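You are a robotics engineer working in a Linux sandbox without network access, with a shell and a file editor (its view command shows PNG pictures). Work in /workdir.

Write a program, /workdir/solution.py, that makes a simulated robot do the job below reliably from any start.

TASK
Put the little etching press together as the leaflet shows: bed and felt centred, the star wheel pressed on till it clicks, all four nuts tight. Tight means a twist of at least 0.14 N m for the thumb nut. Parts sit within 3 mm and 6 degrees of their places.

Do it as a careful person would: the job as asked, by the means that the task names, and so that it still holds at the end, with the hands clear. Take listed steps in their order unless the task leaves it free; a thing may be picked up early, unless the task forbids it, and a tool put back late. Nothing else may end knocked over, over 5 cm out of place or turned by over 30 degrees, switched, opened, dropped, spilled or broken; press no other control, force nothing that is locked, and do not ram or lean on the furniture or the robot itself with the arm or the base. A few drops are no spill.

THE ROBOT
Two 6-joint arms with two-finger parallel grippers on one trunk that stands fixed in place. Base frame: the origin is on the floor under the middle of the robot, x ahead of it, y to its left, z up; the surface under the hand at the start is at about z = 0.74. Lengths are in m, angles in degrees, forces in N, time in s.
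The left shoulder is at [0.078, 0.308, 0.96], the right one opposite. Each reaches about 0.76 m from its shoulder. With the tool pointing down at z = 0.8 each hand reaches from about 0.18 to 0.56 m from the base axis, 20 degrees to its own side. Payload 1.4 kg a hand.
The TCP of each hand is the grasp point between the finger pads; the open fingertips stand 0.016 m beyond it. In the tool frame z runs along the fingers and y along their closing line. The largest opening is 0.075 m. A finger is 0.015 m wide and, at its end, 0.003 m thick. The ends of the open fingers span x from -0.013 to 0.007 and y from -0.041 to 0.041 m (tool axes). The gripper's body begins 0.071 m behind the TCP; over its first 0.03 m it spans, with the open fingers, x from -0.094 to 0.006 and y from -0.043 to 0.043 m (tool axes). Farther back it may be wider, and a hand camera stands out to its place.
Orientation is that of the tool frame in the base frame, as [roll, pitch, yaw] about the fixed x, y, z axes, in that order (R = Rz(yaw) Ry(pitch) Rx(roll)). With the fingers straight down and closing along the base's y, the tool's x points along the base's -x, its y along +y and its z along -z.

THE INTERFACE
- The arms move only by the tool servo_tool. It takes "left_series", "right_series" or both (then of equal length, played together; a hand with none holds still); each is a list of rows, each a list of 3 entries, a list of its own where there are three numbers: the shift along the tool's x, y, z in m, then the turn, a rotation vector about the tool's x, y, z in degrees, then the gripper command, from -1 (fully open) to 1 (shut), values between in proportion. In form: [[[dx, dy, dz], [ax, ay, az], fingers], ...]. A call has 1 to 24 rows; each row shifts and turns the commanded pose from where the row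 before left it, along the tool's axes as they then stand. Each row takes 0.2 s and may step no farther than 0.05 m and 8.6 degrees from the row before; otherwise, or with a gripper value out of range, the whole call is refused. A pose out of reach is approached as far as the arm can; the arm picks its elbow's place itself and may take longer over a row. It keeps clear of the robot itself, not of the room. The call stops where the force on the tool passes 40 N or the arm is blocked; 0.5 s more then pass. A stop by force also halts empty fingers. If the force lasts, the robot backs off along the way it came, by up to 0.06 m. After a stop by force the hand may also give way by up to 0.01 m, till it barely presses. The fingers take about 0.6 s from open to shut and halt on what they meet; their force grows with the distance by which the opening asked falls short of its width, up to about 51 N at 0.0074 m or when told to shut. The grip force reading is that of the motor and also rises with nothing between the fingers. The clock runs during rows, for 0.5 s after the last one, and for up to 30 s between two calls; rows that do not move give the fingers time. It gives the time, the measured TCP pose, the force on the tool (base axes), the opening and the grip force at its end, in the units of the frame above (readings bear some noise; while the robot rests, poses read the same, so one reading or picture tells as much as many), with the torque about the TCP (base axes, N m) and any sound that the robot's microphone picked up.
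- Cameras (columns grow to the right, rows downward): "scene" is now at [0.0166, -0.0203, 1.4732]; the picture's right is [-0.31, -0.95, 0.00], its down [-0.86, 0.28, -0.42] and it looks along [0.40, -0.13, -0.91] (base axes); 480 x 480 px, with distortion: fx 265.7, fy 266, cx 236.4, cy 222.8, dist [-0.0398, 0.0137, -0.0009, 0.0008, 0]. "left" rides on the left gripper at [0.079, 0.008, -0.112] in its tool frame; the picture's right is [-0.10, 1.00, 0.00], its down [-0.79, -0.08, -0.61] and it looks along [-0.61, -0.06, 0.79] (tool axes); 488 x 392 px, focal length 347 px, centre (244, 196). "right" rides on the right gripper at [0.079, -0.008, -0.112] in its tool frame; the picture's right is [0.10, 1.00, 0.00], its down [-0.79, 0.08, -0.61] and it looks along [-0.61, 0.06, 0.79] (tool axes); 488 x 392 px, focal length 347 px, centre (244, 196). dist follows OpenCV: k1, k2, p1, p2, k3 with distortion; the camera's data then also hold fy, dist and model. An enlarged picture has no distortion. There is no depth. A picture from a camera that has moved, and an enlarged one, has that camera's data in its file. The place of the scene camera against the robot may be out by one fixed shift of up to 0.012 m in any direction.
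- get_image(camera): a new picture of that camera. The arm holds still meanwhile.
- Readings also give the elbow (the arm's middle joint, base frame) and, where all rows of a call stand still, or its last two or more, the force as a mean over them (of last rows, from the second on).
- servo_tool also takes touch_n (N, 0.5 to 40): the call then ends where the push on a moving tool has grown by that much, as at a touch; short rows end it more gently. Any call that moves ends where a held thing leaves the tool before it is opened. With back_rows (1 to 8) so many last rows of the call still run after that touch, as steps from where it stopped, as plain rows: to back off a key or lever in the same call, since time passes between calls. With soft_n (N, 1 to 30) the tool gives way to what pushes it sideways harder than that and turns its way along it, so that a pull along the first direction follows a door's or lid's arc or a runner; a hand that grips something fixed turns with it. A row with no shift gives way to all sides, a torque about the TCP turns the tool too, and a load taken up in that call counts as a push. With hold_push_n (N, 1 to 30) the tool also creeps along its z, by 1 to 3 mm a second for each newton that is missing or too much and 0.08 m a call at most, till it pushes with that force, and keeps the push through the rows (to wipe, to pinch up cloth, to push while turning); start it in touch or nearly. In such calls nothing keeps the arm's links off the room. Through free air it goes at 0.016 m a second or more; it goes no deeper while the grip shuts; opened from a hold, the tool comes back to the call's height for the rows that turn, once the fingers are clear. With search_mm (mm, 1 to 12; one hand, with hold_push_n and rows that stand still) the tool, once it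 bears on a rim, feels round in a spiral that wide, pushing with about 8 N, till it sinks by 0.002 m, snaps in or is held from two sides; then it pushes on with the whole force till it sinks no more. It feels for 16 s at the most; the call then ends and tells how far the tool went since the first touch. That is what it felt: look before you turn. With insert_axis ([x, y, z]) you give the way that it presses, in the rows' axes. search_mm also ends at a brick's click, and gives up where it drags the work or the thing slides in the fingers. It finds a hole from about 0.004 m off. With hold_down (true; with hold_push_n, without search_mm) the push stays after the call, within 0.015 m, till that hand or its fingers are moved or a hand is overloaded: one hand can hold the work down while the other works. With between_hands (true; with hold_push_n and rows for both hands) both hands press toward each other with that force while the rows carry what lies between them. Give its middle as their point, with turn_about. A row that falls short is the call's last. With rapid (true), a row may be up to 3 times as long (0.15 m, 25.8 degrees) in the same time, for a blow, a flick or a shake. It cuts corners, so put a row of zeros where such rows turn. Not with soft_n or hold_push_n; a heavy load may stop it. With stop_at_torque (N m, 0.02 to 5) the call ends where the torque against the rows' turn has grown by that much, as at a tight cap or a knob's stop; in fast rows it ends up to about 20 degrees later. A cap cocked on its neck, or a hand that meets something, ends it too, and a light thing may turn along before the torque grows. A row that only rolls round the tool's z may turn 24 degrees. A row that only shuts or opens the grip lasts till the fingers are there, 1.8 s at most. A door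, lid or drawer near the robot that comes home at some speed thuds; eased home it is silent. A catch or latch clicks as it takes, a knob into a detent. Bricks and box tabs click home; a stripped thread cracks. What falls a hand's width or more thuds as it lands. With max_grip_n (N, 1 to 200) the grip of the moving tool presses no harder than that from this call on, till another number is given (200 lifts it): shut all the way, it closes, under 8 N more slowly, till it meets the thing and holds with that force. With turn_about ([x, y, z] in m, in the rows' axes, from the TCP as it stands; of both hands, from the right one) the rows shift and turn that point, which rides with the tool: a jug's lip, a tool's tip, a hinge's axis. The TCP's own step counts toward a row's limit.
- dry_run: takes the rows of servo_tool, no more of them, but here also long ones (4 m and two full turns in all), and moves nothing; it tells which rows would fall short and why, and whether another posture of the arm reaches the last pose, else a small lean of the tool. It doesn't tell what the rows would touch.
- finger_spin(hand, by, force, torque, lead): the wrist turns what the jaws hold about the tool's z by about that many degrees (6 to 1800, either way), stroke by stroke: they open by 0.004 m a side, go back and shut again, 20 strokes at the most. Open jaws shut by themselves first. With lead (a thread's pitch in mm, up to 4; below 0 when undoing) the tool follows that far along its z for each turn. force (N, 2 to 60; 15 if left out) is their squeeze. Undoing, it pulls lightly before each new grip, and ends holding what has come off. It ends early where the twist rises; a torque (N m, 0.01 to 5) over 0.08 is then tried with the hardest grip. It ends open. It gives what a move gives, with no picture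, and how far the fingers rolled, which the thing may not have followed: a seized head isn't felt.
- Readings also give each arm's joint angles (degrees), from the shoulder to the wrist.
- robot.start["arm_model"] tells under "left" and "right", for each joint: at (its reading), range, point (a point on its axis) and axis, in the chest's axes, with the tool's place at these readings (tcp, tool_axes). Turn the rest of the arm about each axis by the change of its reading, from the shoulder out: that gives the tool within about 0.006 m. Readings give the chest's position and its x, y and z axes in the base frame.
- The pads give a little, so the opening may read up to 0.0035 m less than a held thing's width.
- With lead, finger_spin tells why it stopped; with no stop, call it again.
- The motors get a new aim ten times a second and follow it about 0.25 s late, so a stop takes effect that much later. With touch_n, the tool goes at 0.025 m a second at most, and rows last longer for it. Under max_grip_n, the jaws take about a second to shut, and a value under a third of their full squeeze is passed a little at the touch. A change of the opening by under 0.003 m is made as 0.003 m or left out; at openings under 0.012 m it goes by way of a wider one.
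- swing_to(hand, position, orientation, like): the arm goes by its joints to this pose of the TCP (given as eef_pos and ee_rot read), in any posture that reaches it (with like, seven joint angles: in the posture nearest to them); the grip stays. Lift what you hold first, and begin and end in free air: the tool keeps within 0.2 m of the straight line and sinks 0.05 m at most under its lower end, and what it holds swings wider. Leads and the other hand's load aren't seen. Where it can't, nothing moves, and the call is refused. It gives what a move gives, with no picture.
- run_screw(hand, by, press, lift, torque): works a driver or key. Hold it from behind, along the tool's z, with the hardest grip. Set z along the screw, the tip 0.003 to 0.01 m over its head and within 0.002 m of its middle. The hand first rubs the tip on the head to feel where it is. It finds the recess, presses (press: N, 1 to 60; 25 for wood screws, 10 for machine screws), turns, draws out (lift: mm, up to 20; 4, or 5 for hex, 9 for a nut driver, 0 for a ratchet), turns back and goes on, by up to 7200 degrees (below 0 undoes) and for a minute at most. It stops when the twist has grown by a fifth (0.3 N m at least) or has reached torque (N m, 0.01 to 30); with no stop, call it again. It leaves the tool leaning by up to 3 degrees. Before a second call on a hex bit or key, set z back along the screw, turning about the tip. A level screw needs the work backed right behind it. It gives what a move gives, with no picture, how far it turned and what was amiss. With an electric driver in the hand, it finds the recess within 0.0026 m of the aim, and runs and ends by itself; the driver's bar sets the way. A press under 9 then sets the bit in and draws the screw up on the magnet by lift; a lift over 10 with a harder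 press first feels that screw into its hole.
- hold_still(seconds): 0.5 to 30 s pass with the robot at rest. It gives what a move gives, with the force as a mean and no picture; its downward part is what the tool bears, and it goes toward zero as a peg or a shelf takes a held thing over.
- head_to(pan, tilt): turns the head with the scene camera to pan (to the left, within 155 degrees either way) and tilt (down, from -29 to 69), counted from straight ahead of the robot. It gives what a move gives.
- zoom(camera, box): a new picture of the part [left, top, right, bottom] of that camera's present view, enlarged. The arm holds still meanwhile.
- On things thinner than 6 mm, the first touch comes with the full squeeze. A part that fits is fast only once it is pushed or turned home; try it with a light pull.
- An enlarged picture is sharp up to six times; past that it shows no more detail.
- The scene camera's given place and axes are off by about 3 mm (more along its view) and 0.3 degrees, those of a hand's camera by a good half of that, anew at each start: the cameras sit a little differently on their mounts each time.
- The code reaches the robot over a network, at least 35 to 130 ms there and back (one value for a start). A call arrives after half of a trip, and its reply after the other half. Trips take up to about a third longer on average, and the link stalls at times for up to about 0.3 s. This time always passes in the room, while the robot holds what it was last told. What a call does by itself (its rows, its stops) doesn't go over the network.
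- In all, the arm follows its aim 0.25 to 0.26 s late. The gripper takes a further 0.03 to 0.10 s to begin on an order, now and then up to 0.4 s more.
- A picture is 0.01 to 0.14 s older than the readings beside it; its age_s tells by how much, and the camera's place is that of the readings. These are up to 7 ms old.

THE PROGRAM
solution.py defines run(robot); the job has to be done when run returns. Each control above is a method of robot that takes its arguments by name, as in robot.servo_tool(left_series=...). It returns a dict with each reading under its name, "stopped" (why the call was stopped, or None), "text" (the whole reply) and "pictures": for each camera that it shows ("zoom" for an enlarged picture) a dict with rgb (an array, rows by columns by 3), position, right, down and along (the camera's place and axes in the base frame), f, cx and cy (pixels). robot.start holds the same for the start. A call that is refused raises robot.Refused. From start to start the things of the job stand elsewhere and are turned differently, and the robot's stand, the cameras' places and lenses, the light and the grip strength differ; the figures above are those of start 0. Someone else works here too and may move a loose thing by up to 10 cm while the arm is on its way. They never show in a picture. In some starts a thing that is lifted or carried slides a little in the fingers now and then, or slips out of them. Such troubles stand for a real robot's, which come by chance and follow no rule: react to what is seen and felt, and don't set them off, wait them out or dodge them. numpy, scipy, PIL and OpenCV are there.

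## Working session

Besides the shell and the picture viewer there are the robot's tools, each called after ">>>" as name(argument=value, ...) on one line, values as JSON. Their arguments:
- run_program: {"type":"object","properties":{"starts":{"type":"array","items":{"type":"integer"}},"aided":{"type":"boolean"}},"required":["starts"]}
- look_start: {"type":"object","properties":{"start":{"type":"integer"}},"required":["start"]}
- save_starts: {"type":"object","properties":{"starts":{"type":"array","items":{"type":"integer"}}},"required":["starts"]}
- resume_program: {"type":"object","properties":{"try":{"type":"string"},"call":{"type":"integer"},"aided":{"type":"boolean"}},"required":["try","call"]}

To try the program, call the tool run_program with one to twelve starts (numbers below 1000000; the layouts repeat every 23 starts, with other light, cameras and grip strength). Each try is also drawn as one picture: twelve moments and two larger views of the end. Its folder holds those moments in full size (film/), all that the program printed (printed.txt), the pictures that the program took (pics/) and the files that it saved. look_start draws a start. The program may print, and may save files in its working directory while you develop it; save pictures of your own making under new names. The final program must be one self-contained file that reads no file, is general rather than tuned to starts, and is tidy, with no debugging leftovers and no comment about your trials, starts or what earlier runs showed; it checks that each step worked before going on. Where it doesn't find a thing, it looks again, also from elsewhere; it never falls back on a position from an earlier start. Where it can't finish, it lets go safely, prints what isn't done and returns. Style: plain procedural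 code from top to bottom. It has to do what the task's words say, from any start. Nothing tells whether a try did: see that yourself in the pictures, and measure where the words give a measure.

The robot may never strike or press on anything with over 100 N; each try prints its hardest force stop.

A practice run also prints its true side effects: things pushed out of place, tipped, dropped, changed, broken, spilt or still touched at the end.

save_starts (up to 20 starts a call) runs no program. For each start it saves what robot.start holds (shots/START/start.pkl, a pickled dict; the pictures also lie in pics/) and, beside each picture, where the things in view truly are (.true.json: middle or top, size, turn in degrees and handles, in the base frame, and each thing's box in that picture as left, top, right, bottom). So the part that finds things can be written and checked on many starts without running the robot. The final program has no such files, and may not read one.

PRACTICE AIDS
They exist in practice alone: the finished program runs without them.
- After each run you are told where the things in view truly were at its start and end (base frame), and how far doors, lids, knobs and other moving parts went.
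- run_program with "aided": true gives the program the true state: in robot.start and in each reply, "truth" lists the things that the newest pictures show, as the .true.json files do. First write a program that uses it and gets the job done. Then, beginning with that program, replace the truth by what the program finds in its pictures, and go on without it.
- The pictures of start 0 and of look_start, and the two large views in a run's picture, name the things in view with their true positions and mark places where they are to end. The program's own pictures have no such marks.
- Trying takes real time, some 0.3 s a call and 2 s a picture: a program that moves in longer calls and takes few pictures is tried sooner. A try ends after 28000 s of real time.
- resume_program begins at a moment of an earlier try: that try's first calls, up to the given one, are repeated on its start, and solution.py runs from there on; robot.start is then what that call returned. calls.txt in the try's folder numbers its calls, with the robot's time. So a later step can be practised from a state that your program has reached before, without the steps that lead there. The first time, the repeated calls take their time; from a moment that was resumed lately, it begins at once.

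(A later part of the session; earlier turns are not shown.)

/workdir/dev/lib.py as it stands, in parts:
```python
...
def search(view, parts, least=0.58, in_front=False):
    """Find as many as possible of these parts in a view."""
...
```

View /tmp/m.png

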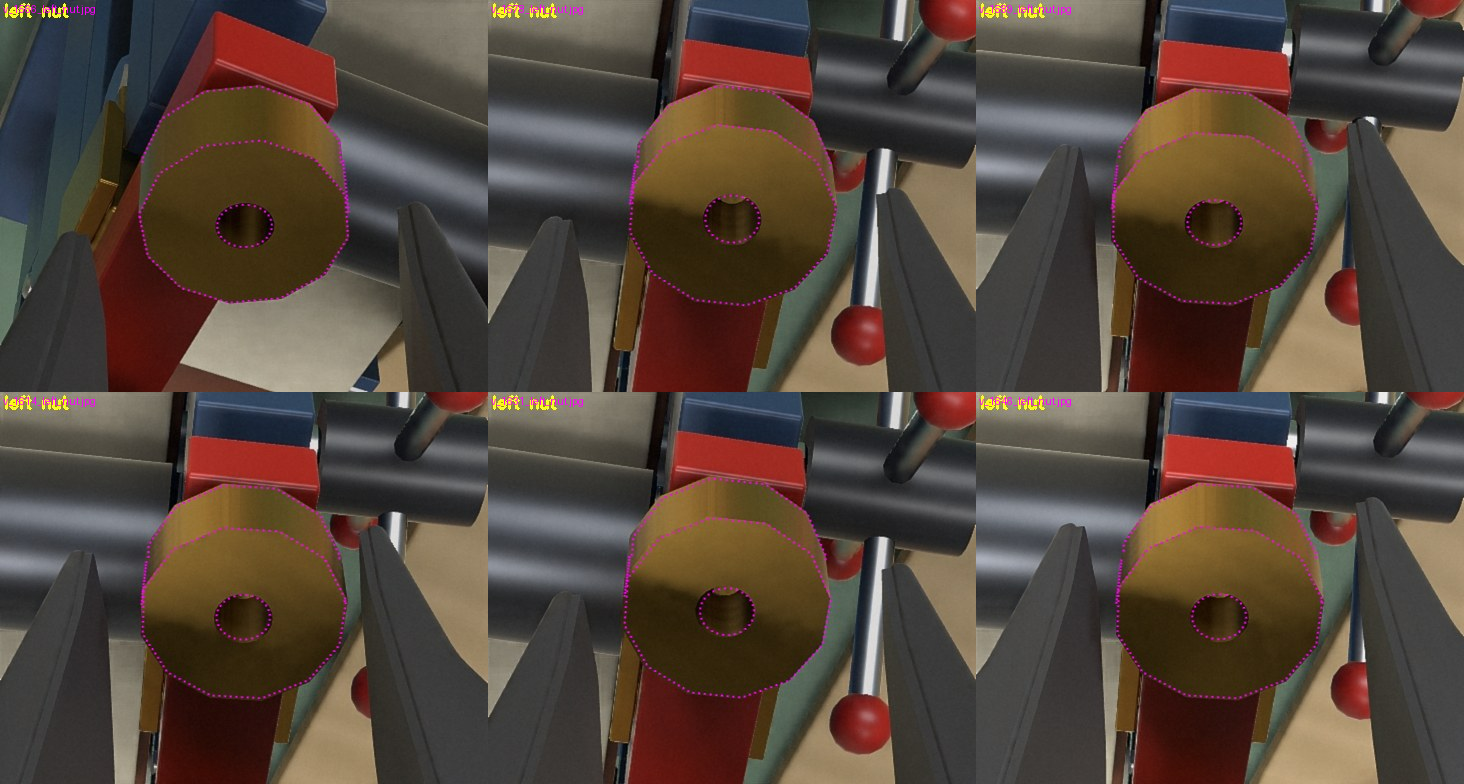

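```bash
cd /workdir; grep -E "^\[" runs/042_start44/printed.txt | awk -F'[][ ]' '$2>=1425' | grep -vE "^\S+ \S+    (slide)|stops so far|checkpoint|arrive" | grep -vE "see \w+ (base|cheek|bridge|felt|drive|bed)" | cut -c1-170 | head -110
```

```text
[1430 t2724]    see left nut True 0.82 n195 s3.2 [-3.6 -2.1  0.3  0.1 -0.3  2.1] 
[1430 t2724] measure True nut miss [0.9 0.3 1.3 0.  0.1 0. ] in hand  
[1432 t2725]    see left nut True 0.78 n205 s3.4 [-4.4 -3.1  3.6  0.   0.1 -0. ] 
[1437 t2732] stroke 0 - 15 [0.08 0.   0.27] [ 3.2 -4.1  1.6] open 22.7 [ 1.  -1.3  0.1 -0.5 -0.3  1.9] h -2.22
[1438 t2733] stroke 0 - 23.0 [0.11 0.06 0.36] [ 3.5 -5.4  0.6] open 22.7 [ 1.5 -2.   0.2 -0.9 -0.4  2.2] h -2.22
[1441 t2737] screw 1 None
[1447 t2756]    see right nut False 0.31 n206 s2.1 [ 0.4  0.8 -0.1  0.5 -0.7  6.9] 
[1447 t2756] measure False nut miss [ 2.7  3.  -0.7 -0.  -0.1  0. ] in hand  
[1449 t2759]    see right nut False 0.77 n188 s6.5 [0.7 2.9 2.4 0.2 0.1 0.8] 
[1449 t2759] measure False nut miss [ 2.7  3.  -0.7 -0.  -0.1  0. ] in hand  
[1451 t2767] TROUBLE a nut has gone from its rod ['f', 'screw', 'screw', 'reach_nut']
[1451 t2767] screw 1 None
[1454 t2767] follow_base False [420. -15. 744.  -0.   0.  15.] 
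[1454 t2767]    see scene nut True 0.84 n73 s0.4 [ 1.3 -0.1 -1.8  0.1 -0.1 -1. ] 
[1458 t2777]    see right nut True 0.73 n205 s1.3 [  1.2  -0.4  -1.2  -0.4   0.3 -10.3] 
[1461 t2781]    see right nut True 0.77 n215 s0.8 [ 0.8  0.3 -1.2  0.  -0.2 -0.2] 
[1466 t2790] grip nut right True cost 4.6 open 22.4 hold [ -5.  -1.  13. -21. 159.   4.] lean 20 
[1467 t2792]   STOP servo_tool stopped in row 6 (right hand): the held thing left the tool
[1467 t2792] TROUBLE the nut slipped out of the right hand ['slide', 'slide', 'servo', 'lose_load']
[1469 t2800] screw 1 None
[1472 t2800] follow_base False [419. -15. 744.  -0.   0.  15.] 
[1472 t2800]    see scene nut True 0.85 n73 s0.4 [-1.4  0.1  2.   0.1  0.1 -1.2] 
[1476 t2811]    see right nut True 0.79 n193 s4.8 [-0.6 -5.6  1.8 -0.8  0.8 -6. ] 
[1476 t2811] measure True nut miss [ 0.1  1.4 -0.1  0.1 -0.5  0. ] in hand  
[1478 t2813]    see right nut True 0.81 n219 s2.8 [-0.7 -4.4  2.   0.1 -0.3 -2.7] 
[1483 t2820] stroke 1 - 30 [0.02 0.06 0.36] [5.5 2.  0.7] open 22.7 [ 3.7  0.1 -0.4 -0.2 -1.1  3. ] h -0.66
[1484 t2821] stroke 1 - 38.0 [0.01 0.11 0.39] [-0.8 -2.   0.4] open 22.7 [ 4.7 -0.3 -0.6 -0.1 -1.2  3.2] h -0.66
[1487 t2825] screw 2 None
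[1493 t2846]    see left nut False 0.38 n196 s3.3 [-0.8 -1.2  0.4 -0.4  0.6 -6. ] 
[1496 t2846] follow_base False [420. -11. 744.  -0.   0.  14.] 
[1496 t2846] measure False nut miss [ 0.4 -0.5 -2.3 -0.1  0.   0. ] in hand  
[1498 t2850]    see left nut True 0.82 n195 s2.2 [-1.7  0.6  0.8 -0.3 -0.1  2. ] 
[1498 t2850] measure True nut miss [ 0.8 -0.5 -1.9  0.   0.   0. ] in hand  
[1504 t2868]    see left nut True 0.78 n219 s2.0 [1.1 0.7 0.4 0.  0.1 0.6] 
[1509 t2875] stroke 2 - 8 [0.08 0.02 0.25] [ 2.5 -2.1  5.5] open 22.7 [ 0.6 -0.6 -0.2 -0.3  0.1  2.1] h 2.16
[1512 t2879] screw 3 None
[1518 t2899]    see right nut True 0.81 n202 s1.4 [ 0.4 -0.6  0.7  0.5  0.2  5. ] 
[1518 t2899] measure True nut miss [ 0.   0.4 -1.5 -0.2  0.1  0. ] in hand  
[1520 t2901]    see right nut True 0.76 n212 s1.3 [ 0.4 -0.5  1.2  0.2  0.   0.5] 
[1525 t2907] stroke 3 - 8 [0.   0.09 0.36] [3.3 1.3 5.5] open 22.7 [ 0.9 -0.  -1.   0.  -0.4  2.6] h 1.62
[1528 t2911] screw 0 None
[1534 t2932]    see left nut True 0.81 n199 s3.1 [ 0.6  1.   4.  -0.1  0.1  3.3] 
[1534 t2932] measure True nut miss [ 0.8  0.4 -1.9  0.   0.   0. ] in hand  
[1536 t2933]    see left nut True 0.80 n219 s0.7 [-0.3 -0.3  0.3  0.1  0.3 -0. ] 
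[1540 t2938] stroke 0 - 8 [ 0.02 -0.04  0.19] [ 2.6 -3.5  3.3] open 22.7 [ 1.2  1.7 -0.6  0.6 -0.6  1. ] h 1.93
[1541 t2940] stroke 0 - 23.0 [0.07 0.03 0.34] [ 2.4 -3.3  0.9] open 22.7 [ 3.4  1.  -0.8  0.1 -1.1  2.4] h 1.93
[1542 t2941] stroke 0 - 31.0 [0.04 0.04 0.29] [ 3.8 -3.9  3.4] open 22.7 [ 3.7  0.6 -1.   0.1 -0.9  1.6] h 1.93
[1545 t2945] screw 1 None
[1551 t2964]    see right nut True 0.84 n197 s2.8 [-0.7 -4.7  2.8 -0.2  0.2 -5.8] 
[1551 t2964] measure True nut miss [ 1.1  2.3  1.8  0.  -0.4  0. ] in hand  
[1553 t2966]    see right nut True 0.82 n212 s3.0 [-1.2 -2.3  3.4  0.1 -0.1 -0.1] 
[1558 t2973] stroke 1 - 8 [0.01 0.08 0.37] [-2.9 -3.8 -0.3] open 22.7 [ 1.7  1.2 -1.   0.2 -0.8  2.4] h -0.23
[1561 t2976] screw 2 None
[1567 t2999]    see left nut True 0.83 n207 s3.0 [ 1.4 -0.5 -0.3  0.5  0.1  2.3] 
[1570 t2999] follow_base False [421. -14. 744.  -0.   0.  15.] 
[1570 t2999] measure True nut miss [ 0.6 -0.4 -2.3 -0.2  0.   0. ] in hand  
[1572 t3001]    see left nut False 0.77 n205 s7.6 [-1.3 -1.8 -1.   0.1  0.1 -0.3] 
[1577 t3008] stroke 2 - 8 [0.   0.03 0.33] [ 3.  -2.5  6. ] open 22.7 [ 0.4 -0.  -0.2 -0.  -0.1  2.2] h 2.32
[1580 t3012] screw 3 None
[1586 t3032]    see right nut True 0.79 n196 s1.0 [ 0.2 -0.9  1.  -0.  -0.2  3.4] 
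[1586 t3032] measure True nut miss [ 0.   0.5 -1.6 -0.1  0.2  0. ] in hand  
[1588 t3033]    see right nut True 0.73 n202 s2.4 [-0.3 -0.3  1.   0.2  0.   0.8] 
[1590 t3037] stroke 3 - 8 [-0.02  0.02  0.37] [ 1.7  0.5 -1.4] open 22.4 [ 0.9  0.8 -0.1  0.4 -0.4  3.3] h 1.80
[1596 t3048] measure True bed miss [ 1.3 -0.8 -0.1  0.2  0.2  0.5] in hand  
[1599 t3055] measure True bed miss [ 1.  -0.9 -0.1  0.1  0.3  0.6] in hand  
[1601 t3062] centre [[-1.0, 0.9, 0.0], [-0.0, -0.1, 0.0]]
[1601 t3062] END [('cheek', [-0.7, -0.4, -0.1]), ('cheek', [-0.4, 0.3, -0.0]), ('bed', [1.0, -0.9, -0.1]), ('bridge', [-0.5, -0.6, 0.3]), ('bridge', [-0.5, 0.8, 0.3]), ('
[1601 t3062] cpu 246 rss 497
```

```bash
cd /workdir; cat src/85*
```

```text
# ---------------------------------------------------------------- bringing parts to their seats

def true_seat(kind, seat):
    """A seat, shifted sideways as far as the parts that form it are seen to be off their own places."""
    offsets = []
    for host in mounted():
        if (kind, host.kind) == ('felt', 'bed'):
            return shift((spot(host.T) - spot(host.T).clip(-1, 1)) * X) @ seat
        if (kind, host.kind) == ('wheel', 'drive'):
            offsets.append(spot(host.T, -70 * Y) - spot(SEATS['drive'][0], -70 * Y))
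        elif kind in ('drive', 'top', 'block') and host.kind == 'cheek' and spot(host.T)[1] * spot(seat)[1] > -500:
            offsets.append(spot(host.T, 112 * Z) - spot(SEATS['cheek'][host.number], 112 * Z))
    return shift(np.mean(offsets or [0 * Z], axis=0).clip(-1.5, 1.5) * (way_out(kind) == 0)) @ seat


def seat_miss(part, seat):
    """The step from where a part is to its seat, in the base's axes."""
    T, seat = inverse(where(world.base)) @ where(part), true_seat(part.kind, seat)
    miss = between(nearest_twin(part.kind, T, seat), seat)
    if part.kind in ROLLERS + ('nut', 'wheel'):
        miss[5 if part.kind == 'nut' else 4] = 0
    return miss


def height_over(part, seat):
    return -seat_miss(part, seat)[:3] @ way_out(part.kind)


def off_line(part, seat):
    """How far a part is to the side of the line along which it goes to its seat."""
    return norm(np.cross(seat_miss(part, seat)[:3], way_out(part.kind)))


def over_seat(arm, seat, height):
    """The pose of the tool that holds its load so far out from a seat."""
    kind = arm.load.kind
    return where(world.base) @ shift(height * way_out(kind)) @ true_seat(kind, seat) @ inverse(arm.load.T)


def measure(part, seat, cameras):
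    """Look at a part, its seat and the press around that; say whether the part was seen."""
    points = np.concatenate([apply(T, part.shape.corners) for T in (where(part), where(world.base) @ seat)])
    kinds = ('cheek', 'drive', 'bridge') + LAYERS * (part.kind in LAYERS)
    near = [neighbour for neighbour in mounted() if neighbour is not part and neighbour.kind in kinds]
    seen = [body for camera in cameras for body in look(camera, [world.base] + near + [part], points, 25)]
    if world.base not in seen and world.base.last.amount > 60 and follow_base(surroundings([where(world.base)])):
        raise Trouble('the base has been moved')
    return part in seen


def best_view(arm, part):
    """A free pose of the tool from which its camera sees most of a part."""
    points, views = apply(where(part), part.shape.probes), []
    for aside, pitch in itertools.product((0, -45, 45), (-20, 5, 30)):
        try:
            tool = vantage(arm, points.mean(0), 200 + part.shape.radius, aside, pitch)
        except Trouble:
            continue
        seen = in_sight(points, spot(tool @ arm.camera.T), [(shape, T, 0.5) for shape, T in obstacles(arm, [part])])
        views.append((seen.mean() - norm(spot(tool) - points.mean(0)) / 2000, tool))
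    return max(views, key=lambda view: view[0])[1] if views else None


def second_look(arm, part, seat):
    """Have an empty hand look at a part and its seat from the side; say whether the part was seen."""
    tool = best_view(arm, part)
    if tool is None:
        return False
    travel(arm, tool)
    seen = measure(part, seat, [arm.camera])
    park(arm)
    return seen


def line_up(arm, seat, aside, height):
    """Bring the load, by sight, to so far out from a seat that is moved by aside."""
    part = arm.load
    run_up = plan_run_up(arm, arm.tool, where(world.base)[:3, :3] @ way_out(part.kind))
    arrive(arm, over_seat(arm, aside @ seat, height + 6), run_up)
    measure(part, seat, [arm.camera, world.scene])
    for attempt in range(5):
        arrive(arm, over_seat(arm, aside @ seat, height), run_up)
        if not attempt:
            measure(part, seat, [arm.camera, world.scene])
        if off_line(part, aside @ seat) < 0.6 + 0.15 * attempt and abs(height_over(part, seat) - height) < 2.5:
            return


def push_in(arm, push, **options):
    """Push the load toward its seat with a force."""
    axis = arm.tool[:3, :3].T @ where(world.base)[:3, :3] @ -way_out(arm.load.kind)
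    return servo([(arm, [arm.aim] * 10)], hold_push_n=push, insert_axis=axis.tolist(), **options)


def after_contact(arm, seat):
    """See how far out from its seat the load is, now that it may have been pushed about."""
    unsettle(arm)
    loosen(arm.load, six(0.3, 0.5))
    measure(arm.load, seat, [arm.camera, world.scene])
    return height_over(arm.load, seat)


def slanted(seat, side, over, share=1.0):
    """The move that lowers the end of a roller on one side (1, -1 or 0 for neither) and shifts it so far to that side."""
    return shift(spot(seat) + over * side * Y) @ turn(X, -6 * share * side) @ shift(-spot(seat))


def tuck_poses(arm, plan, aside, side):
    """The way of a roller into its narrow gap: low end first, then against that side so that the high end clears."""
    stages = [(-1.3, -4.5, 1), (4, -4.5, 1), (3.5, -8, 0.85), (1.5, -12, 0.3), (0, -15, 0)]
    return [over_seat(arm, aside @ slanted(plan.seat, side, over, share) @ plan.seat, max(ENTRY[arm.load.kind] + height, plan.drop))
            for over, height, share in stages]


def low_sides(arm, plan):
    """The sides on which the end of a roller can go in first, the better one first."""
    def room(side):
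        tools = np.array(tuck_poses(arm, plan, np.eye(4), side))
        return min(leeway(arm, tools).min(), leeway(arm, lifted(tools[0], 18)), room_along(arm, solve(arm, tools), 9, False).min())

    return sorted((side for side in SIGNS if room(side) > 1.5), key=room, reverse=True) or [0]


def enter(arm, plan, aside, side):
    """Line the load up and bring it a short way into the press; False if it is caught there."""
    part, entry = arm.load, ENTRY[arm.load.kind]
    if part.kind not in ROLLERS:
        line_up(arm, plan.seat, aside, entry + 3.5)
        return not feel_toward(arm, over_seat(arm, aside @ plan.seat, max(entry - 13, plan.drop or -2.5)), 1.6)
    line_up(arm, plan.seat, aside @ slanted(plan.seat, side, -1.3), entry + 6)
    creep(arm, tuck_poses(arm, plan, aside, side))
    return after_contact(arm, plan.seat) < max(entry - 9, plan.drop + 1.5) and abs(seat_miss(part, plan.seat)[3]) < 4.5


def lower(arm, plan, aside, side, searching):
    """Move the load on until it is near enough to its seat to be let go; False if it gets stuck."""
    kind, end = arm.load.kind, plan.drop or -2.5
    stuck = not enter(arm, plan, aside, side)
    if stuck and kind in ROLLERS:
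        return False
    if not stuck and ENTRY[kind] - 13 > end:
        stuck = feel_toward(arm, over_seat(arm, plan.seat, end), 5, 14)
    reached = np.inf
    while (height := after_contact(arm, plan.seat)) > plan.drop + (2 if stuck else 2.5 if kind == 'block' else 3.5):
        if height > reached - 2:
            return False
        reached = height
        if stuck and (height > ENTRY[kind] - 5 or kind == 'block'):
            if not searching or off_line(arm.load, plan.seat) > 4 or norm(seat_miss(arm.load, plan.seat)[3:]) > 8:
                return False
            push_in(arm, 8, search_mm=7)
            if off_line(arm.load, plan.seat) > 7:
                return False
        stuck = feel_toward(arm, over_seat(arm, plan.seat, end), 3, 14)
    return True


def lay_true(arm, plan):
    """Lift the bed or the felt a little and lay it down anew, until it is in the middle."""
    aside = np.zeros(3)
    for count in range(5):
        if off_line(arm.load, plan.seat) < 0.8 + 0.1 * count:
            return
        seat = shift(aside) @ plan.seat
        creep(arm, [lifted(arm.tool, 7), over_seat(arm, seat, plan.drop + 9), over_seat(arm, seat, plan.drop or -0.5)])
        after_contact(arm, plan.seat)
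        aside += seat_miss(arm.load, plan.seat)[:3] * [0.7, 0.5, 0]


def insert(arm, plan):
    """Bring the load into its seat, after each failure a little to another side; return the plan that worked."""
    part, entry, out = arm.load, ENTRY[arm.load.kind], way_out(arm.load.kind)
    near, far = circle(0 * Z, out, 1.3, 5)[0][[0, 2, 4, 1, 3]], circle(0 * Z, out, 2.2, 6)[0][[0, 3, 1, 4, 2, 5]]
    unseen = 0
    for attempt, aside in enumerate([0 * Z] * (1 + (part.kind in ROLLERS + ('wheel',))) + [*near, 0 * Z, *far]):
        travel(arm, over_seat(arm, plan.seat, entry + 18))
        seen = measure(part, plan.seat, [arm.camera])
        if attempt in (1, 7) or not seen:
            seen |= second_look(other(arm), part, plan.seat)
        unseen = 0 if seen else unseen + 1
        if unseen > 1:
            raise Trouble(f'the {part.kind} is not seen in the fingers')
        sides = low_sides(arm, plan) if part.kind in ROLLERS else [0]
        searching = attempt >= dict(wheel=2, block=2).get(part.kind, 7)
        if lower(arm, plan, shift(aside), sides[attempt % len(sides)], searching):
            if part.kind != 'nut' or start_thread(arm, plan.number):
                return plan
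        slide(arm, over_seat(arm, plan.seat, entry + 10), 5)
        unsettle(arm)
        plan = seat_plan(arm, part, plan.number, inverse(part.T), arm.width)
        if not plan:
            raise Trouble(f'the {part.kind} has turned too far in the fingers')
    raise Trouble(f'the {part.kind} does not go in')


def sits(part, number):
    """Whether a part is in a seat; a nut or the wheel may still have some way to go, and a roller has end play."""
    seat = SEATS[part.kind][number]
    miss, height = seat_miss(part, seat), height_over(part, seat)
    deep = abs(height) < 2.5 or 0 < height < dict(nut=12, wheel=7).get(part.kind, 0)
    aside = norm(miss[:2] * [1, 0.6]) if part.kind in ROLLERS else off_line(part, seat)
    return deep and aside < 2.2 and norm(miss[3:]) < dict(bridge=9, nut=9, wheel=6).get(part.kind, 4)


def note_seated(part, number):
    """Note that a part sits in a seat; a roller can then be off only along its shaft."""
    attach(part, world.base)
    part.seated, part.number = True, number
    if part.kind in ROLLERS:
        miss = seat_miss(part, SEATS[part.kind][number]) * [1, 0, 1, 1, 0, 1]
        restart(part, where(world.base) @ nudge(part.T, miss), ROLLER_PLAY, world.base)


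def unseat(part):
    attach(part, None)
    part.seated, part.number, part.twist, part.tight = False, None, 0.0, False


def release(arm, plan):
    """Let go of a part at its seat and check that it sits there."""
    part = arm.load
    let_go(arm, world.base)
    withdraw(arm)
    seat = lifted(plan.seat, ENTRY['nut'] - 0.5) if part.kind == 'nut' else plan.seat
    for again in (False, True):
        restart(part, where(world.base) @ seat, six(1.5, 2), world.base)
        part.found = second_look(arm, part, seat) if again else measure(part, seat, [arm.camera, world.scene])
        if part.found and sits(part, plan.number):
            return note_seated(part, plan.number)
    unseat(part)
    raise Trouble(f'the {part.kind} does not sit right')


def fetch(loose, number):
    """Take one of some loose parts such that it can go to a seat; return the arm and the plan, or None for now."""
    options = [(pick, part) for part in loose for pick in direct_picks(part, number, where(part))[:6]]
    best = Record(cost=np.inf)
    for pick, part in sorted(options, key=lambda option: option[0].cost):
        plan = seat_plan(pick.arm, part, number, pick.square, pick.width) if pick.cost < best.cost - 2 else None
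        if plan and max(pick.cost, pick.own + plan.cost) < best.cost:
            best = Record(cost=max(pick.cost, pick.own + plan.cost), pick=pick, part=part)
    if best.cost == np.inf:
        return get_at(loose, shunned_by_base(), where(world.base))
    if take(best.part, best.pick):
        plan = seat_plan(best.pick.arm, best.part, number, inverse(best.part.T), best.pick.width)
        return (best.pick.arm, plan) if plan else stow(best.pick.arm)


def advance(kind):
    """Do the next thing that brings a part of a kind nearer to its seat."""
    find_missing()
    loose = [part for part in loose_parts() if part.kind == kind]
    if not loose:
        for part in parts_of(kind):
            part.sought = False
        world.phantoms = []
        raise Trouble(f'a {kind} is not to be found')
    for part, number in itertools.product(loose, open_seats(kind)):
        if sits(part, number):
            return note_seated(part, number)
    strays = blockers(where(world.base)[None], kind == 'wheel')
    if strays and strays[0].kind != kind:
        return get_at(strays[:1], shunned_by_base(), where(world.base))
    number = open_seats(kind)[0]
    fetched = fetch(strays[:1] or loose, number)
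    if fetched:
        arm, plan = fetched
        world.clicked &= kind != 'wheel'
        plan = insert(arm, plan)
        if kind in LAYERS:
            lay_true(arm, plan)
        if kind == 'wheel':
            press_home(arm, plan.seat)
        release(arm, plan)


def mount(kind):
    """Bring all parts of a kind to their seats."""
    for _ in range(5 * len(SEATS[kind]) + 5):
        if open_seats(kind):
            advance(kind)
    if open_seats(kind):
        raise Trouble(f'no headway with the {kind}')
    if kind == 'wheel' and not world.clicked:
        press_again(parts_of('wheel')[0])
        if not world.clicked:
            raise Trouble('the wheel does not click')
```

```bash
cd /workdir; cat > dev/nuts.py <<'E'
import sys,re,glob
for d in sorted(sum([glob.glob(f'/workdir/runs/{r}_start*') for r in sys.argv[1:]],[])):
    cur=None;out=[]
    for l in open(d+'/printed.txt'):
        m=re.search(r'\] screw (\d) (\S+)',l)
        if m: cur=[m.group(1),m.group(2),[]];out.append(cur)
        m=re.search(r'stroke (\d) (\S+) (\S+) \[([^]]*)\].*open (\S+)',l)
        if m and cur: cur[2].append((float(m.group(4).split()[2]),float(m.group(5))))
    print(d.split('/')[-1])
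    for n in '0123':
        dr=[t for c in out if c[0]==n and c[1]=='3.0' for t,o in c[2]]
        print('  nut',n,'drag',sorted(dr)[len(dr)//2] if dr else None,' | '.join(f"n{len(c[2])} "+' '.join(f'{t:.2f}' for t,o in c[2][-5:])+(f' do{max(o for t,o in c[2])-min(o for t,o in c[2]):.1f}' if c[2] else '') for c in out if c[0]==n and c[1]=='None'))
E
python3 dev/nuts.py 042 040 038 | cut -c1-220
```

```text
038_start24
  nut 0 drag 0.05 n4 0.27 0.18 0.38 0.35 do0.6 | n1 0.43 do0.0
  nut 1 drag 0.06 n6 0.05 0.17 0.20 0.28 0.37 do0.6 | n1 0.40 do0.0
  nut 2 drag 0.06 n1 0.45 do0.0 | n1 0.41 do0.0
  nut 3 drag 0.06 n3 0.06 0.33 0.46 do0.0 | n1 0.45 do0.0
038_start26
  nut 0 drag None 
  nut 1 drag None 
  nut 2 drag None 
  nut 3 drag None 
038_start33
  nut 0 drag 0.05 n4 0.29 0.21 0.39 0.33 do0.4 | n1 0.39 do0.0
  nut 1 drag 0.05 n2 0.28 0.41 do0.2 | n3 0.21 0.38 0.29 do0.4
  nut 2 drag 0.07 n3 0.17 0.44 0.30 do0.3 | n3 0.20 0.42 0.33 do0.4
  nut 3 drag 0.05 n2 0.28 0.37 do0.2 | n3 0.21 0.35 0.32 do0.4
038_start34
  nut 0 drag 0.07 n3 0.17 0.37 0.30 do0.5 | n1 0.39 do0.0
  nut 1 drag 0.07 n2 0.26 0.27 do0.0 | n3 0.15 0.38 0.27 do0.5
  nut 2 drag 0.06 n3 0.20 0.31 0.44 do0.6 | n1 0.33 do0.0
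  nut 3 drag 0.06 n3 0.18 0.39 0.27 do0.5 | n3 0.17 0.37 0.30 do0.5
038_start39
  nut 0 drag None 
  nut 1 drag None 
  nut 2 drag None 
  nut 3 drag None 
038_start42
  nut 0 drag None 
  nut 1 drag None 
  nut 2 drag None 
  nut 3 drag None 
040_start36
  nut 0 drag 0.05 n2 0.45 0.30 do0.4 | n1 0.26 do0.0
  nut 1 drag 0.05 n3 0.17 0.39 0.29 do0.4 | n3 0.19 0.41 0.27 do0.4
  nut 2 drag 0.05 n2 0.28 0.28 do0.0 | n3 0.16 0.37 0.27 do0.4
  nut 3 drag 0.06 n4 0.11 0.21 0.40 0.27 do0.4 | n11 0.18 0.34 0.23 0.29 0.40 do0.8
040_start37
  nut 0 drag None 
  nut 1 drag None 
  nut 2 drag None 
  nut 3 drag None 
040_start43
  nut 0 drag None 
  nut 1 drag None 
  nut 2 drag None 
  nut 3 drag None 
040_start49
  nut 0 drag None 
  nut 1 drag None 
  nut 2 drag None 
  nut 3 drag None 
040_start62
  nut 0 drag None 
  nut 1 drag None 
  nut 2 drag None 
  nut 3 drag None 
040_start65
  nut 0 drag None 
  nut 1 drag None 
  nut 2 drag None 
  nut 3 drag None 
042_start44
  nut 0 drag 0.05 n2 0.27 0.36 do0.0 | n3 0.19 0.34 0.29 do0.0
  nut 1 drag 0.05 n0  | n0  | n2 0.36 0.39 do0.0 | n1 0.37 do0.0
  nut 2 drag 0.05 n1 0.25 do0.0 | n1 0.33 do0.0
  nut 3 drag 0.05 n1 0.36 do0.0 | n1 0.37 do0.0
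042_start60
  nut 0 drag 0.06 n1 0.31 do0.0 | n1 0.32 do0.0
  nut 1 drag 0.07 n3 0.23 0.30 0.43 do0.6 | n1 0.37 do0.0
  nut 2 drag 0.05 n52 0.18 0.22 0.20 0.28 0.30 do0.4 | n1 0.30 do0.0
  nut 3 drag 0.07 n1 0.31 do0.0 | n1 0.34 do0.0
042_start66
  nut 0 drag 0.07 n1 0.27 do0.0 | n1 0.30 do0.0
  nut 1 drag 0.06 n6 0.24 0.31 0.15 0.41 0.26 do0.6 | n1 0.36 do0.0
  nut 2 drag 0.06 n5 0.20 0.25 0.26 0.29 0.35 do0.6 | n4 0.20 0.19 0.12 0.01 do22.9 | n4 0.37 0.25 0.27 0.37 do0.6
  nut 3 drag 0.06 n2 0.30 0.31 do0.0 | n8 0.31 0.13 0.18 0.40 0.33 do0.4
042_start72
  nut 0 drag 0.06 n3 0.24 0.38 0.34 do0.4 | n3 0.25 0.27 0.32 do0.4
  nut 1 drag 0.07 n8 0.32 0.14 0.17 0.37 0.29 do0.4 | n1 0.42 do0.0
  nut 2 drag 0.07 n14 0.24 0.31 0.17 0.39 0.30 do0.4 | n21 0.21 0.31 0.18 0.47 0.29 do0.8
  nut 3 drag 0.06 n5 0.24 0.29 0.18 0.37 0.29 do0.4 | n3 0.17 0.40 0.26 do0.4
042_start85
  nut 0 drag 0.05 n1 0.36 do0.0 | n1 0.37 do0.0
  nut 1 drag 0.07 n2 0.48 0.34 do0.3 | n1 0.34 do0.0
  nut 2 drag 0.06 n3 0.15 0.42 0.31 do0.3 | n4 0.13 0.21 0.43 0.30 do0.3
  nut 3 drag 0.07 n5 0.20 0.44 0.22 0.42 0.41 do0.4 | n0  | n3 0.19 0.38 0.30 do0.3
042_start88
  nut 0 drag 0.06 n119 0.22 0.20 0.21 0.29 0.30 do0.4 | n1 0.35 do0.0
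  nut 1 drag 0.06 n99 0.16 0.21 0.22 0.26 0.30 do0.6 | n32 0.21 0.18 0.27 0.16 0.01 do23.0 | n15 0.22 0.23 0.15 0.17 0.04 do5.4 | n26 0.18 0.24 0.21 0.20 0.01 do23.0 | n66 0.22 0.18 0.24 0.16 0.05 do22.4 | n6 0.21 0.17 0
  nut 2 drag 0.06 n3 0.20 0.31 0.36 do0.2 | n1 0.31 do0.0
  nut 3 drag 0.06 n1 0.37 do0.0 | n38 0.24 0.21 0.24 0.27 0.34 do0.6
```

```bash
cd /workdir; grep -E "^\[" runs/042_start85/printed.txt | awk -F'[][ ]' '($2>=1535 && $2<=1570) || ($2>=1770 && $2<=1800)' | grep -vE "stops so far|checkpoint|arrive" | grep -vE "see \w+ (base|cheek|bridge|felt|drive|bed)" | cut -c1-170 | head -110
```

```text
[1535 t2778]    slide left miss [-0.3 -0.1  1.   0.1  0.2 -0.1] F [ 4.6 -3.5  0.9]
[1536 t2780]    slide left miss [-1.   0.1 -4.8  0.1  0.4 -0.1] F [-4.7  3.9  0.3]
[1537 t2780]    slide left miss [ 0.3 -0.7 -0.1 -0.   0.1 -0.1] F [-0.8 -0.2  1.4]
[1538 t2783] stroke 1 - 30 [-0.06  0.03  0.07] [ 1.2 -0.8  6. ] open 23.0 [ 0.5 -1.3 -0.1 -0.6  0.3  1.5] h 2.05
[1539 t2784] stroke 1 - 60.0 [-0.01  0.06  0.05] [-6.8  2.6  0.3] open 23.0 [ 0.2 -2.1  0.4 -1.   0.5  1.3] h 2.05
[1541 t2787]    see left nut True 0.80 n244 s1.3 [-1.9  0.  -0.3  0.3  0.   1.8] 
[1542 t2788]    slide left miss [-0.4 -0.3  0.3 -0.2 -0.  -0.4] F [-4.7  2.8 -1.5]
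[1543 t2791] stroke 1 - 30 [0.   0.07 0.11] [ 1.9 -2.   5.4] open 22.9 [-0.6 -0.5 -1.2 -0.7  0.3  1.2] h 1.71
[1544 t2792] stroke 1 - 60.0 [-0.05  0.05  0.09] [-6.   0.1 -2.2] open 22.9 [-0.5 -1.  -0.9 -0.4  0.4  1.5] h 1.71
[1546 t2796]    slide left miss [-0.  -0.3  0.8 -0.1 -0.  -0.3] F [-5.3  3.7 -0.9]
[1547 t2798] stroke 1 - 30 [-0.06  0.01  0.08] [ 2.1 -2.1  4. ] open 22.7 [ 0.5 -1.1  0.1 -0.4  0.   1.8] h 1.55
[1548 t2800] stroke 1 - 60.0 [-0.09  0.04  0.08] [-5.5  1.1 -4.1] open 22.7 [-0.1 -1.9  0.6 -0.7 -0.2  1.6] h 1.55
[1550 t2803]    see left nut True 0.81 n162 s1.1 [ 0.6  0.3  0.1 -0.3 -0.4  4.1] 
[1551 t2805]    slide left miss [ 14.7 -13.    6.6  -4.5  -3.5   0.7] F [-15.7   8.9   8.5]
[1552 t2807] stroke 1 - 30 [-0.05 -0.17  0.06] [-15.2   2.3  14.4] open 0.0 [ -7.6 -17.   -3.8  -5.5   2.6   2.1] h 1.44
[1553 t2808] TROUBLE a stroke on a nut went astray ['f', 'screw', 'screw', 'turn_nut']
[1554 t2810]    slide left miss [-32.9  13.8 -11.2   3.4   8.5  -0.6] F [-0.3 -0.5 -1.7]
[1556 t2820] screw 1 0.4
[1560 t2830]    see right nut True 0.80 n213 s2.5 [-0.5 -2.1  1.3  0.5  0.2 -1. ] 
[1560 t2830] measure True nut miss [ 0.6 -0.  -1.4  0.1 -0.   0. ] in hand  
[1561 t2832]    slide right miss [-2.9 -0.5 -0.8  0.2  0.3  0.2] F [-1.4  0.5  1.4]
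[1562 t2832]    see right nut True 0.82 n244 s3.3 [-0.9 -2.2  0.9  0.2 -0.  -1.7] 
[1563 t2833]    slide right miss [-0.6  0.2  3.7  0.4 -0.1  0.1] F [4.  1.5 1.2]
[1564 t2834]    slide right miss [-0.6  0.   3.   0.2 -0.2 -0. ] F [ 1.2  1.  -1.7]
[1565 t2836]    slide right miss [ 0.7  1.1 -1.   0.  -0.4 -0. ] F [ 1.7  1.4 -1.1]
[1566 t2836]    slide right miss [ 0.1  0.6 -0.1 -0.1 -0.  -0. ] F [ 3.6  1.4 -0.5]
[1567 t2839] stroke 1 - 30 [-0.07  0.06  0.21] [ 6.2  2.2 -0.2] open 23.0 [ 0.1  1.3  0.1 -0.1 -0.5  1.9] h 1.42
[1570 t2844]    slide right miss [-1.2 -1.7  0.5 -0.2  0.3 -0.1] F [ 1.7  1.3 -1.2]
[1570 t2844] screw 2 0.4
[1771 t3262]    slide left miss [-0.6  0.5  1.8  0.   0.1  0.1] F [-0.3  0.5 -1.2]
[1771 t3262] screw 3 None
[1777 t3281]    see right nut True 0.80 n210 s1.8 [ 0.2 -1.5  1.1 -0.1 -0.1 -4.7] 
[1777 t3281] measure True nut miss [ 0.4  1.3 -1.8  0.2  0.1  0. ] in hand  
[1778 t3283]    slide right miss [-0.7 -0.3  0.5  0.2  0.1 -0. ] F [2.  0.7 0.3]
[1779 t3283]    see right nut True 0.78 n233 s2.8 [-0.5  0.2  0.9  0.2 -0.1 -0.2] 
[1780 t3284]    slide right miss [-0.7 -0.5  1.1  0.  -0.3 -0.1] F [2.8 1.7 1. ]
[1781 t3285]    slide right miss [ 1.5  0.4  3.5 -0.1 -0.1 -0.1] F [5.8 2.7 1.8]
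[1782 t3286]    slide right miss [-1.4 -0.2 -6.8 -0.3  0.4 -0. ] F [-0.8  1.   1.6]
[1783 t3287] TROUBLE the fingers do not get round a nut ['f', 'screw', 'screw', 'reach_nut']
[1784 t3289]    slide right miss [ 0.2 -0.6 -1.  -0.2  0.3 -0.1] F [-5.9 -2.6 -2.3]
[1786 t3298] screw 3 None
[1790 t3308]    see right nut True 0.82 n210 s1.1 [-0.2 -1.   0.5  0.   0.2 -0. ] 
[1790 t3308] measure True nut miss [ 0.6  1.2 -2.   0.2  0.   0. ] in hand  
[1791 t3309]    slide right miss [-1.5 -0.6 -0.1  0.1  0.3 -0. ] F [1.8 0.3 1.9]
[1792 t3309]    see right nut True 0.79 n233 s3.4 [-1.5  1.3  0.7  0.2  0.1  0. ] 
[1793 t3310]    slide right miss [-1.3 -0.6  3.   0.   0.1 -0.2] F [-1.3 -0.9 -2.1]
[1794 t3311]    slide right miss [-1.2 -0.7  2.7 -0.   0.1 -0.2] F [ 0.9 -0.1 -0.9]
[1795 t3313]    slide right miss [ 0.7 -0.2 -1.9  0.  -0.2 -0.1] F [4.  1.4 0.2]
[1796 t3314]    slide right miss [ 0.  -0.4 -1.8 -0.1 -0.1 -0.1] F [3.7 2.2 1.7]
[1797 t3316] stroke 3 - 8 [-0.04 -0.01  0.19] [ 1.5 -0.2  1. ] open 22.6 [ 0.9  2.4  1.5  0.6 -0.4  1.1] h 3.28
[1798 t3318] stroke 3 - 23.0 [-0.05 -0.04  0.38] [5.6 2.7 1.4] open 22.6 [ 2.5  2.5  1.8  0.6 -1.3  3. ] h 3.28
[1799 t3319] stroke 3 - 31.0 [-0.02 -0.06  0.3 ] [ 0.4 -0.6 -1. ] open 22.9 [ 2.3  2.1  1.4  0.5 -1.   2.2] h 3.28
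```

```bash
cd /workdir; grep -E "^\[(1549|155[0-4]) " runs/042_start85/printed.txt | cut -c1-250; sed -n '1546,1555p' runs/042_start85/calls.txt | cut -c1-700; cat src/30* src/40*
```

```text
[1550 t2803]    see left nut True 0.81 n162 s1.1 [ 0.6  0.3  0.1 -0.3 -0.4  4.1] 
[1551 t2805]    slide left miss [ 14.7 -13.    6.6  -4.5  -3.5   0.7] F [-15.7   8.9   8.5]
[1552 t2807] stroke 1 - 30 [-0.05 -0.17  0.06] [-15.2   2.3  14.4] open 0.0 [ -7.6 -17.   -3.8  -5.5   2.6   2.1] h 1.44
[1553 t2808] TROUBLE a stroke on a nut went astray ['f', 'screw', 'screw', 'turn_nut']
[1553 t2808] checkpoint trouble?
[1554 t2810]    slide left miss [-32.9  13.8 -11.2   3.4   8.5  -0.6] F [-0.3 -0.5 -1.7]
1546 2796.4 s servo_tool
1547 2798.5 s servo_tool
1548 2800.3 s servo_tool
1549 2803.2 s servo_tool
1550 2803.4 s zoom
1551 2804.8 s servo_tool
1552 2807.4 s servo_tool
1553 2808.4 s servo_tool
1554 2810.3 s servo_tool
1555 2815.7 s servo_tool


# ---------------------------------------------------------------- the arms' geometry

SHOULDER = np.array([60, 300, 960.])
UPPER_ARM, FOREARM, WRIST, HAND = 264, np.array([-60, 0, 245.]), 74, np.array([44, 0, 166.2])
STRAIGHT = np.arctan2(-FOREARM[0], FOREARM[2]) / RAD
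LOWEST = np.array([-100, -88, STRAIGHT, -88, -88, -118])
HIGHEST = np.array([100, 118, 170, 88, 88, 118])
JOINT_AXES = np.array([Z, Y, Y, Y, X, Z])

# The torque (N m) of each joint's motor for each degree by which the joint trails its aim.
STIFFNESS = np.array([4.5, 5, 5, 0.18, 0.18, 0.18])


def links(arm, u):
    """The frames of the six joints and of the tool for joint angles u."""
    offsets = [SHOULDER * [1, arm.side, 1], 20 * X, UPPER_ARM * Z, FOREARM, WRIST * Z, 0 * Z]
    T, frames = np.eye(4), []
    for j, offset in enumerate(offsets):
        T = T @ shift(offset) @ turn(JOINT_AXES[j], u[..., j])
        frames.append(T)
    return frames + [T @ shift(HAND)]


def forward(arm, u):
    return links(arm, u)[-1]


def solve(arm, T):
    """The joint angles for tool poses; the elbow's angle falls below STRAIGHT where the pose is too far."""
    w = spot(T, -HAND) - SHOULDER * [1, arm.side, 1]
    heading = np.arctan2(w[..., 1], w[..., 0]) / RAD
    M = turn(Z, -heading) @ T
    pitch = np.arctan2(M[..., 0, 2], M[..., 2, 2])
    out = np.hypot(w[..., 0], w[..., 1]) - 20 - WRIST * np.sin(pitch)
    up = w[..., 2] - WRIST * np.cos(pitch)
    forearm = norm(FOREARM)
    cosine = (out ** 2 + up ** 2 - UPPER_ARM ** 2 - forearm ** 2) / (2 * UPPER_ARM * forearm)
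    bend = np.arccos(np.clip(cosine, -1, 1))
    shoulder = (np.arctan2(out, up) - np.arctan2(forearm * np.sin(bend), UPPER_ARM + forearm * np.cos(bend))) / RAD
    elbow = STRAIGHT + bend / RAD - 100 * np.maximum(cosine - 1, 0)
    return np.stack([heading, shoulder, elbow, (pitch / RAD - shoulder - elbow + 180) % 360 - 180,
                     np.arcsin(np.clip(-M[..., 1, 2], -1, 1)) / RAD, np.arctan2(M[..., 1, 0], M[..., 1, 1]) / RAD], -1)


def gravity_load(arm, u):
    """Roughly the torque (N m) that the arm's own weight puts on each joint."""
    frames = links(arm, u)
    at = [spot(T) for T in frames]
    weights = [(1, 12, (at[1] + at[2]) / 2), (2, 9, (at[2] + at[3]) / 2), (3, 4.5, spot(frames[3], [-40, 0, 52])),
               (4, 4, at[4]), (5, 6.5, spot(frames[6], [-44, 0, -90]))]
    torques = [sum((np.cross(centre - at[j], -weight * Z) * (frames[j][..., :3, :3] @ JOINT_AXES[j])).sum(-1)
                   for link, weight, centre in weights if link >= j) for j in range(6)]
    return np.stack(torques, -1) / 1000


LIMBS = [(1, make_shape([rod([0, 0, -60], [0, 0, UPPER_ARM + 30], 48)], 50)),
         (2, make_shape([rod([-50, 0, -20], FOREARM + 30 * Z, 48)], 50)),
         (3, make_shape([rod([-25, 0, -30], [-25, 0, WRIST + 25], 52)], 50))]


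def limbs(arm, u):
    """The shapes of the upper arm, forearm and wrist, with their poses."""
    frames = links(arm, u)
    return [(shape, frames[j]) for j, shape in LIMBS]


# ---------------------------------------------------------------- what is known, and how well

world = Record(robot=None, cov=np.zeros((0, 0)), bodies=[], parts=[], fixtures=[], boards=[], arms=[], scene=None,
               base=None, table=None, racks=[], bumps=[], phantoms=[], hauls=0, clicked=False,
               dice=np.random.default_rng(0))

USUAL_LOAD = np.array([0, 9, 5, 0.4, 0, 0])
PLAY = np.array([0.17, 0.06, 0.04, 0.05, 0.1, 0.08])
WANDER = np.array([0.05, 0.07, 0.07, 0.1, 0.1, 0.1])


def claim(sigmas):
    """Add unknowns with these standard deviations to the filter and return their indices."""
    count = len(world.cov)
    world.cov = np.pad(world.cov, (0, len(sigmas)))
    world.cov[count:, count:] = np.diag(np.square(sigmas))
    return slice(count, count + len(sigmas))


def six(mm, degrees):
    """Standard deviations of a pose; each argument is one number, or a pair for level and upright."""
    return np.concatenate([np.broadcast_to(v, 2)[[0, 0, 1]] for v in (mm, degrees)]).astype(float)


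def add_body(T, sigmas, on=None, **more):
    """A rigid body with pose T in the frame of what it is on: an arm, another body or (None) the room."""
    body = Record(T=T, on=on, slot=claim(sigmas), **more)
    world.bodies.append(body)
    return body


def is_arm(thing):
    return hasattr(thing, 'side')


def error_terms(arm, u, play):
    """A joint is off by a constant, by its sag, by its play and by a wandering rest: the four factors."""
    return np.stack([1 + 0 * u, gravity_load(arm, u) - USUAL_LOAD, play + 0 * u, 1 + 0 * u], axis=-2)


def joint_error(arm, u, play=0):
    return (error_terms(arm, u, play) * arm.error).sum(-2)


def true_joints(arm):
    return arm.read + joint_error(arm, arm.read, arm.play)


def where(thing):
    """The pose of a body, or of an arm's tool, in the room."""
    if thing is None:
        return np.eye(4)
    return thing.tool if is_arm(thing) else where(thing.on) @ thing.T


def both(R):
    return np.kron(np.eye(2), R[:3, :3])


def lever(offset):
    """How a point at an offset shifts and turns with a nudge."""
    L = np.eye(6)
    L[:3, 3:] = np.cross(np.eye(3), offset).T * RAD
    return L


def sway(thing, point):
    """How a point riding on a thing shifts and turns with each unknown of the filter."""
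    J = np.zeros((6, len(world.cov)))
    if thing is None:
        return J
    if is_arm(thing):
        frames = links(thing, true_joints(thing))
        axes = [T[:3, :3] @ axis for T, axis in zip(frames, JOINT_AXES)]
        screws = np.array([np.r_[np.cross(a, point - spot(T)) * RAD, a] for T, a in zip(frames, axes)]).T
        J[:, thing.slot] = np.hstack([screws * term for term in error_terms(thing, thing.read, thing.play)])
        return J
    J[:, thing.slot] = lever(point - spot(where(thing))) @ both(where(thing.on))
    return J + sway(thing.on, point)


def absorb(H, information, pull):
    """Kalman update with a measurement of H @ unknowns, given by its information matrix and vector."""
    cross = world.cov @ H.T
    gain = cross @ np.linalg.inv(np.eye(len(H)) + information @ H @ cross)
    change = gain @ pull
    world.cov = world.cov - gain @ information @ cross.T
    world.cov = (world.cov + world.cov.T) / 2
    for body in world.bodies:
        body.T = nudge(body.T, change[body.slot])
    for arm in world.arms:
        arm.error += change[arm.slot].reshape(4, 6)
        arm.tool = forward(arm, true_joints(arm))


def spread(body, sigmas):
    """The covariance of a body's pose if it shifts, and turns about its middle or the fingers, by sigmas."""
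    pivot = PINCH if is_arm(body.on) else spot(body.T, (body.shape.low + body.shape.high) / 2)
    L = lever(spot(body.T) - pivot) * sigmas
    return L @ L.T


def assume(body, T, sigmas):
    """Take it as measured that a body has the pose T on what it is on."""
    information = np.linalg.inv(spread(body, sigmas))
    absorb(np.eye(len(world.cov))[body.slot], information, information @ between(body.T, T))


def loosen(body, sigmas):
    """Allow for the body having moved."""
    world.cov[body.slot, body.slot] += spread(body, sigmas)


def unsettle(arm):
    """Allow for the joints having given way, unread, to a new load."""
    rest = slice(arm.slot.stop - 6, arm.slot.stop)
    world.cov[rest, rest] += np.diag(WANDER ** 2)


def attach(body, holder):
    """From now on the body rides on holder."""
    T = where(body)
    F = both(where(holder)).T @ (sway(body, spot(T)) - sway(holder, spot(T)))
    rows = F @ world.cov
    rows[:, body.slot] = rows @ F.T
    world.cov[body.slot, :], world.cov[:, body.slot] = rows, rows.T
    body.T, body.on = inverse(where(holder)) @ T, holder


def restart(body, T, sigmas, holder=None):
    """Forget where a body was, and begin anew from a pose in the room."""
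    world.cov[body.slot, :] = world.cov[:, body.slot] = 0
    body.T, body.on = inverse(where(holder)) @ T, holder
    loosen(body, sigmas)


def note_joints(arm, u):
    """Follow the arm to new joint readings."""
    change = u - arm.read
    play = np.clip(arm.play + change / PLAY, -1, 1)
    keep = np.exp(-np.abs(change).max() / 25)
    rest = slice(arm.slot.stop - 6, arm.slot.stop)
    world.cov[rest, :] *= keep
    world.cov[:, rest] *= keep
    world.cov[rest, rest] += np.diag((1 - keep ** 2) * WANDER ** 2 + (0.15 * PLAY * (play - arm.play)) ** 2)
    arm.error[3] *= keep
    arm.read, arm.play = u, play
    arm.tool = forward(arm, true_joints(arm))


def tool_reading(reply, arm):
    T = shift(np.array(reply[arm.name + '_eef_pos']) * 1000)
    T[:3, :3] = Rotation.from_euler('xyz', reply[arm.name + '_ee_rot'], degrees=True).as_matrix()
    return T


def camera_reading(picture):
    U, _, V = np.linalg.svd(np.c_[picture['right'], picture['down'], picture['along']])
    return frame(np.array(picture['position']) * 1000, *(U @ V).T)


def add_camera(name, picture, T, sigmas, on=None):
    height, width = picture['rgb'].shape[:2]
    return add_body(T, sigmas, on, name=name, given=T, size=np.array([width, height]), f=picture['f'],
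                    centre=np.array([picture['cx'], picture['cy']]), barrel=picture.get('dist', [0, 0])[:2])


def wake(robot):
    """Set up the arms and cameras from the first readings."""
    world.robot = robot
    pictures = robot.start['pictures']
    world.scene = add_camera('scene', pictures['scene'], camera_reading(pictures['scene']), six(7, 0.4))
    for name, side in (('left', 1), ('right', -1)):
        sigmas = np.r_[2, 2.5, 2, 3, 1.5, 2.5, 0, 0.25, 0.25, 0.3, 0.3, 0.3, 0.04 + 0 * PLAY, WANDER]
        arm = Record(name=name, side=side, slot=claim(sigmas), error=np.zeros((4, 6)), play=np.zeros(6), load=None,
                     opening=robot.start[name + '_opening'] * 1000, fingers=-1.0, force=np.zeros(3), barred=[])
        arm.error[2] = -PLAY
        arm.aim = tool_reading(robot.start, arm)
        arm.read = solve(arm, arm.aim)
        arm.tool = arm.aim
        arm.camera = add_camera(name, pictures[name], inverse(arm.aim) @ camera_reading(pictures[name]),
                                six(1.5, 0.25), arm)
        world.arms.append(arm)
```

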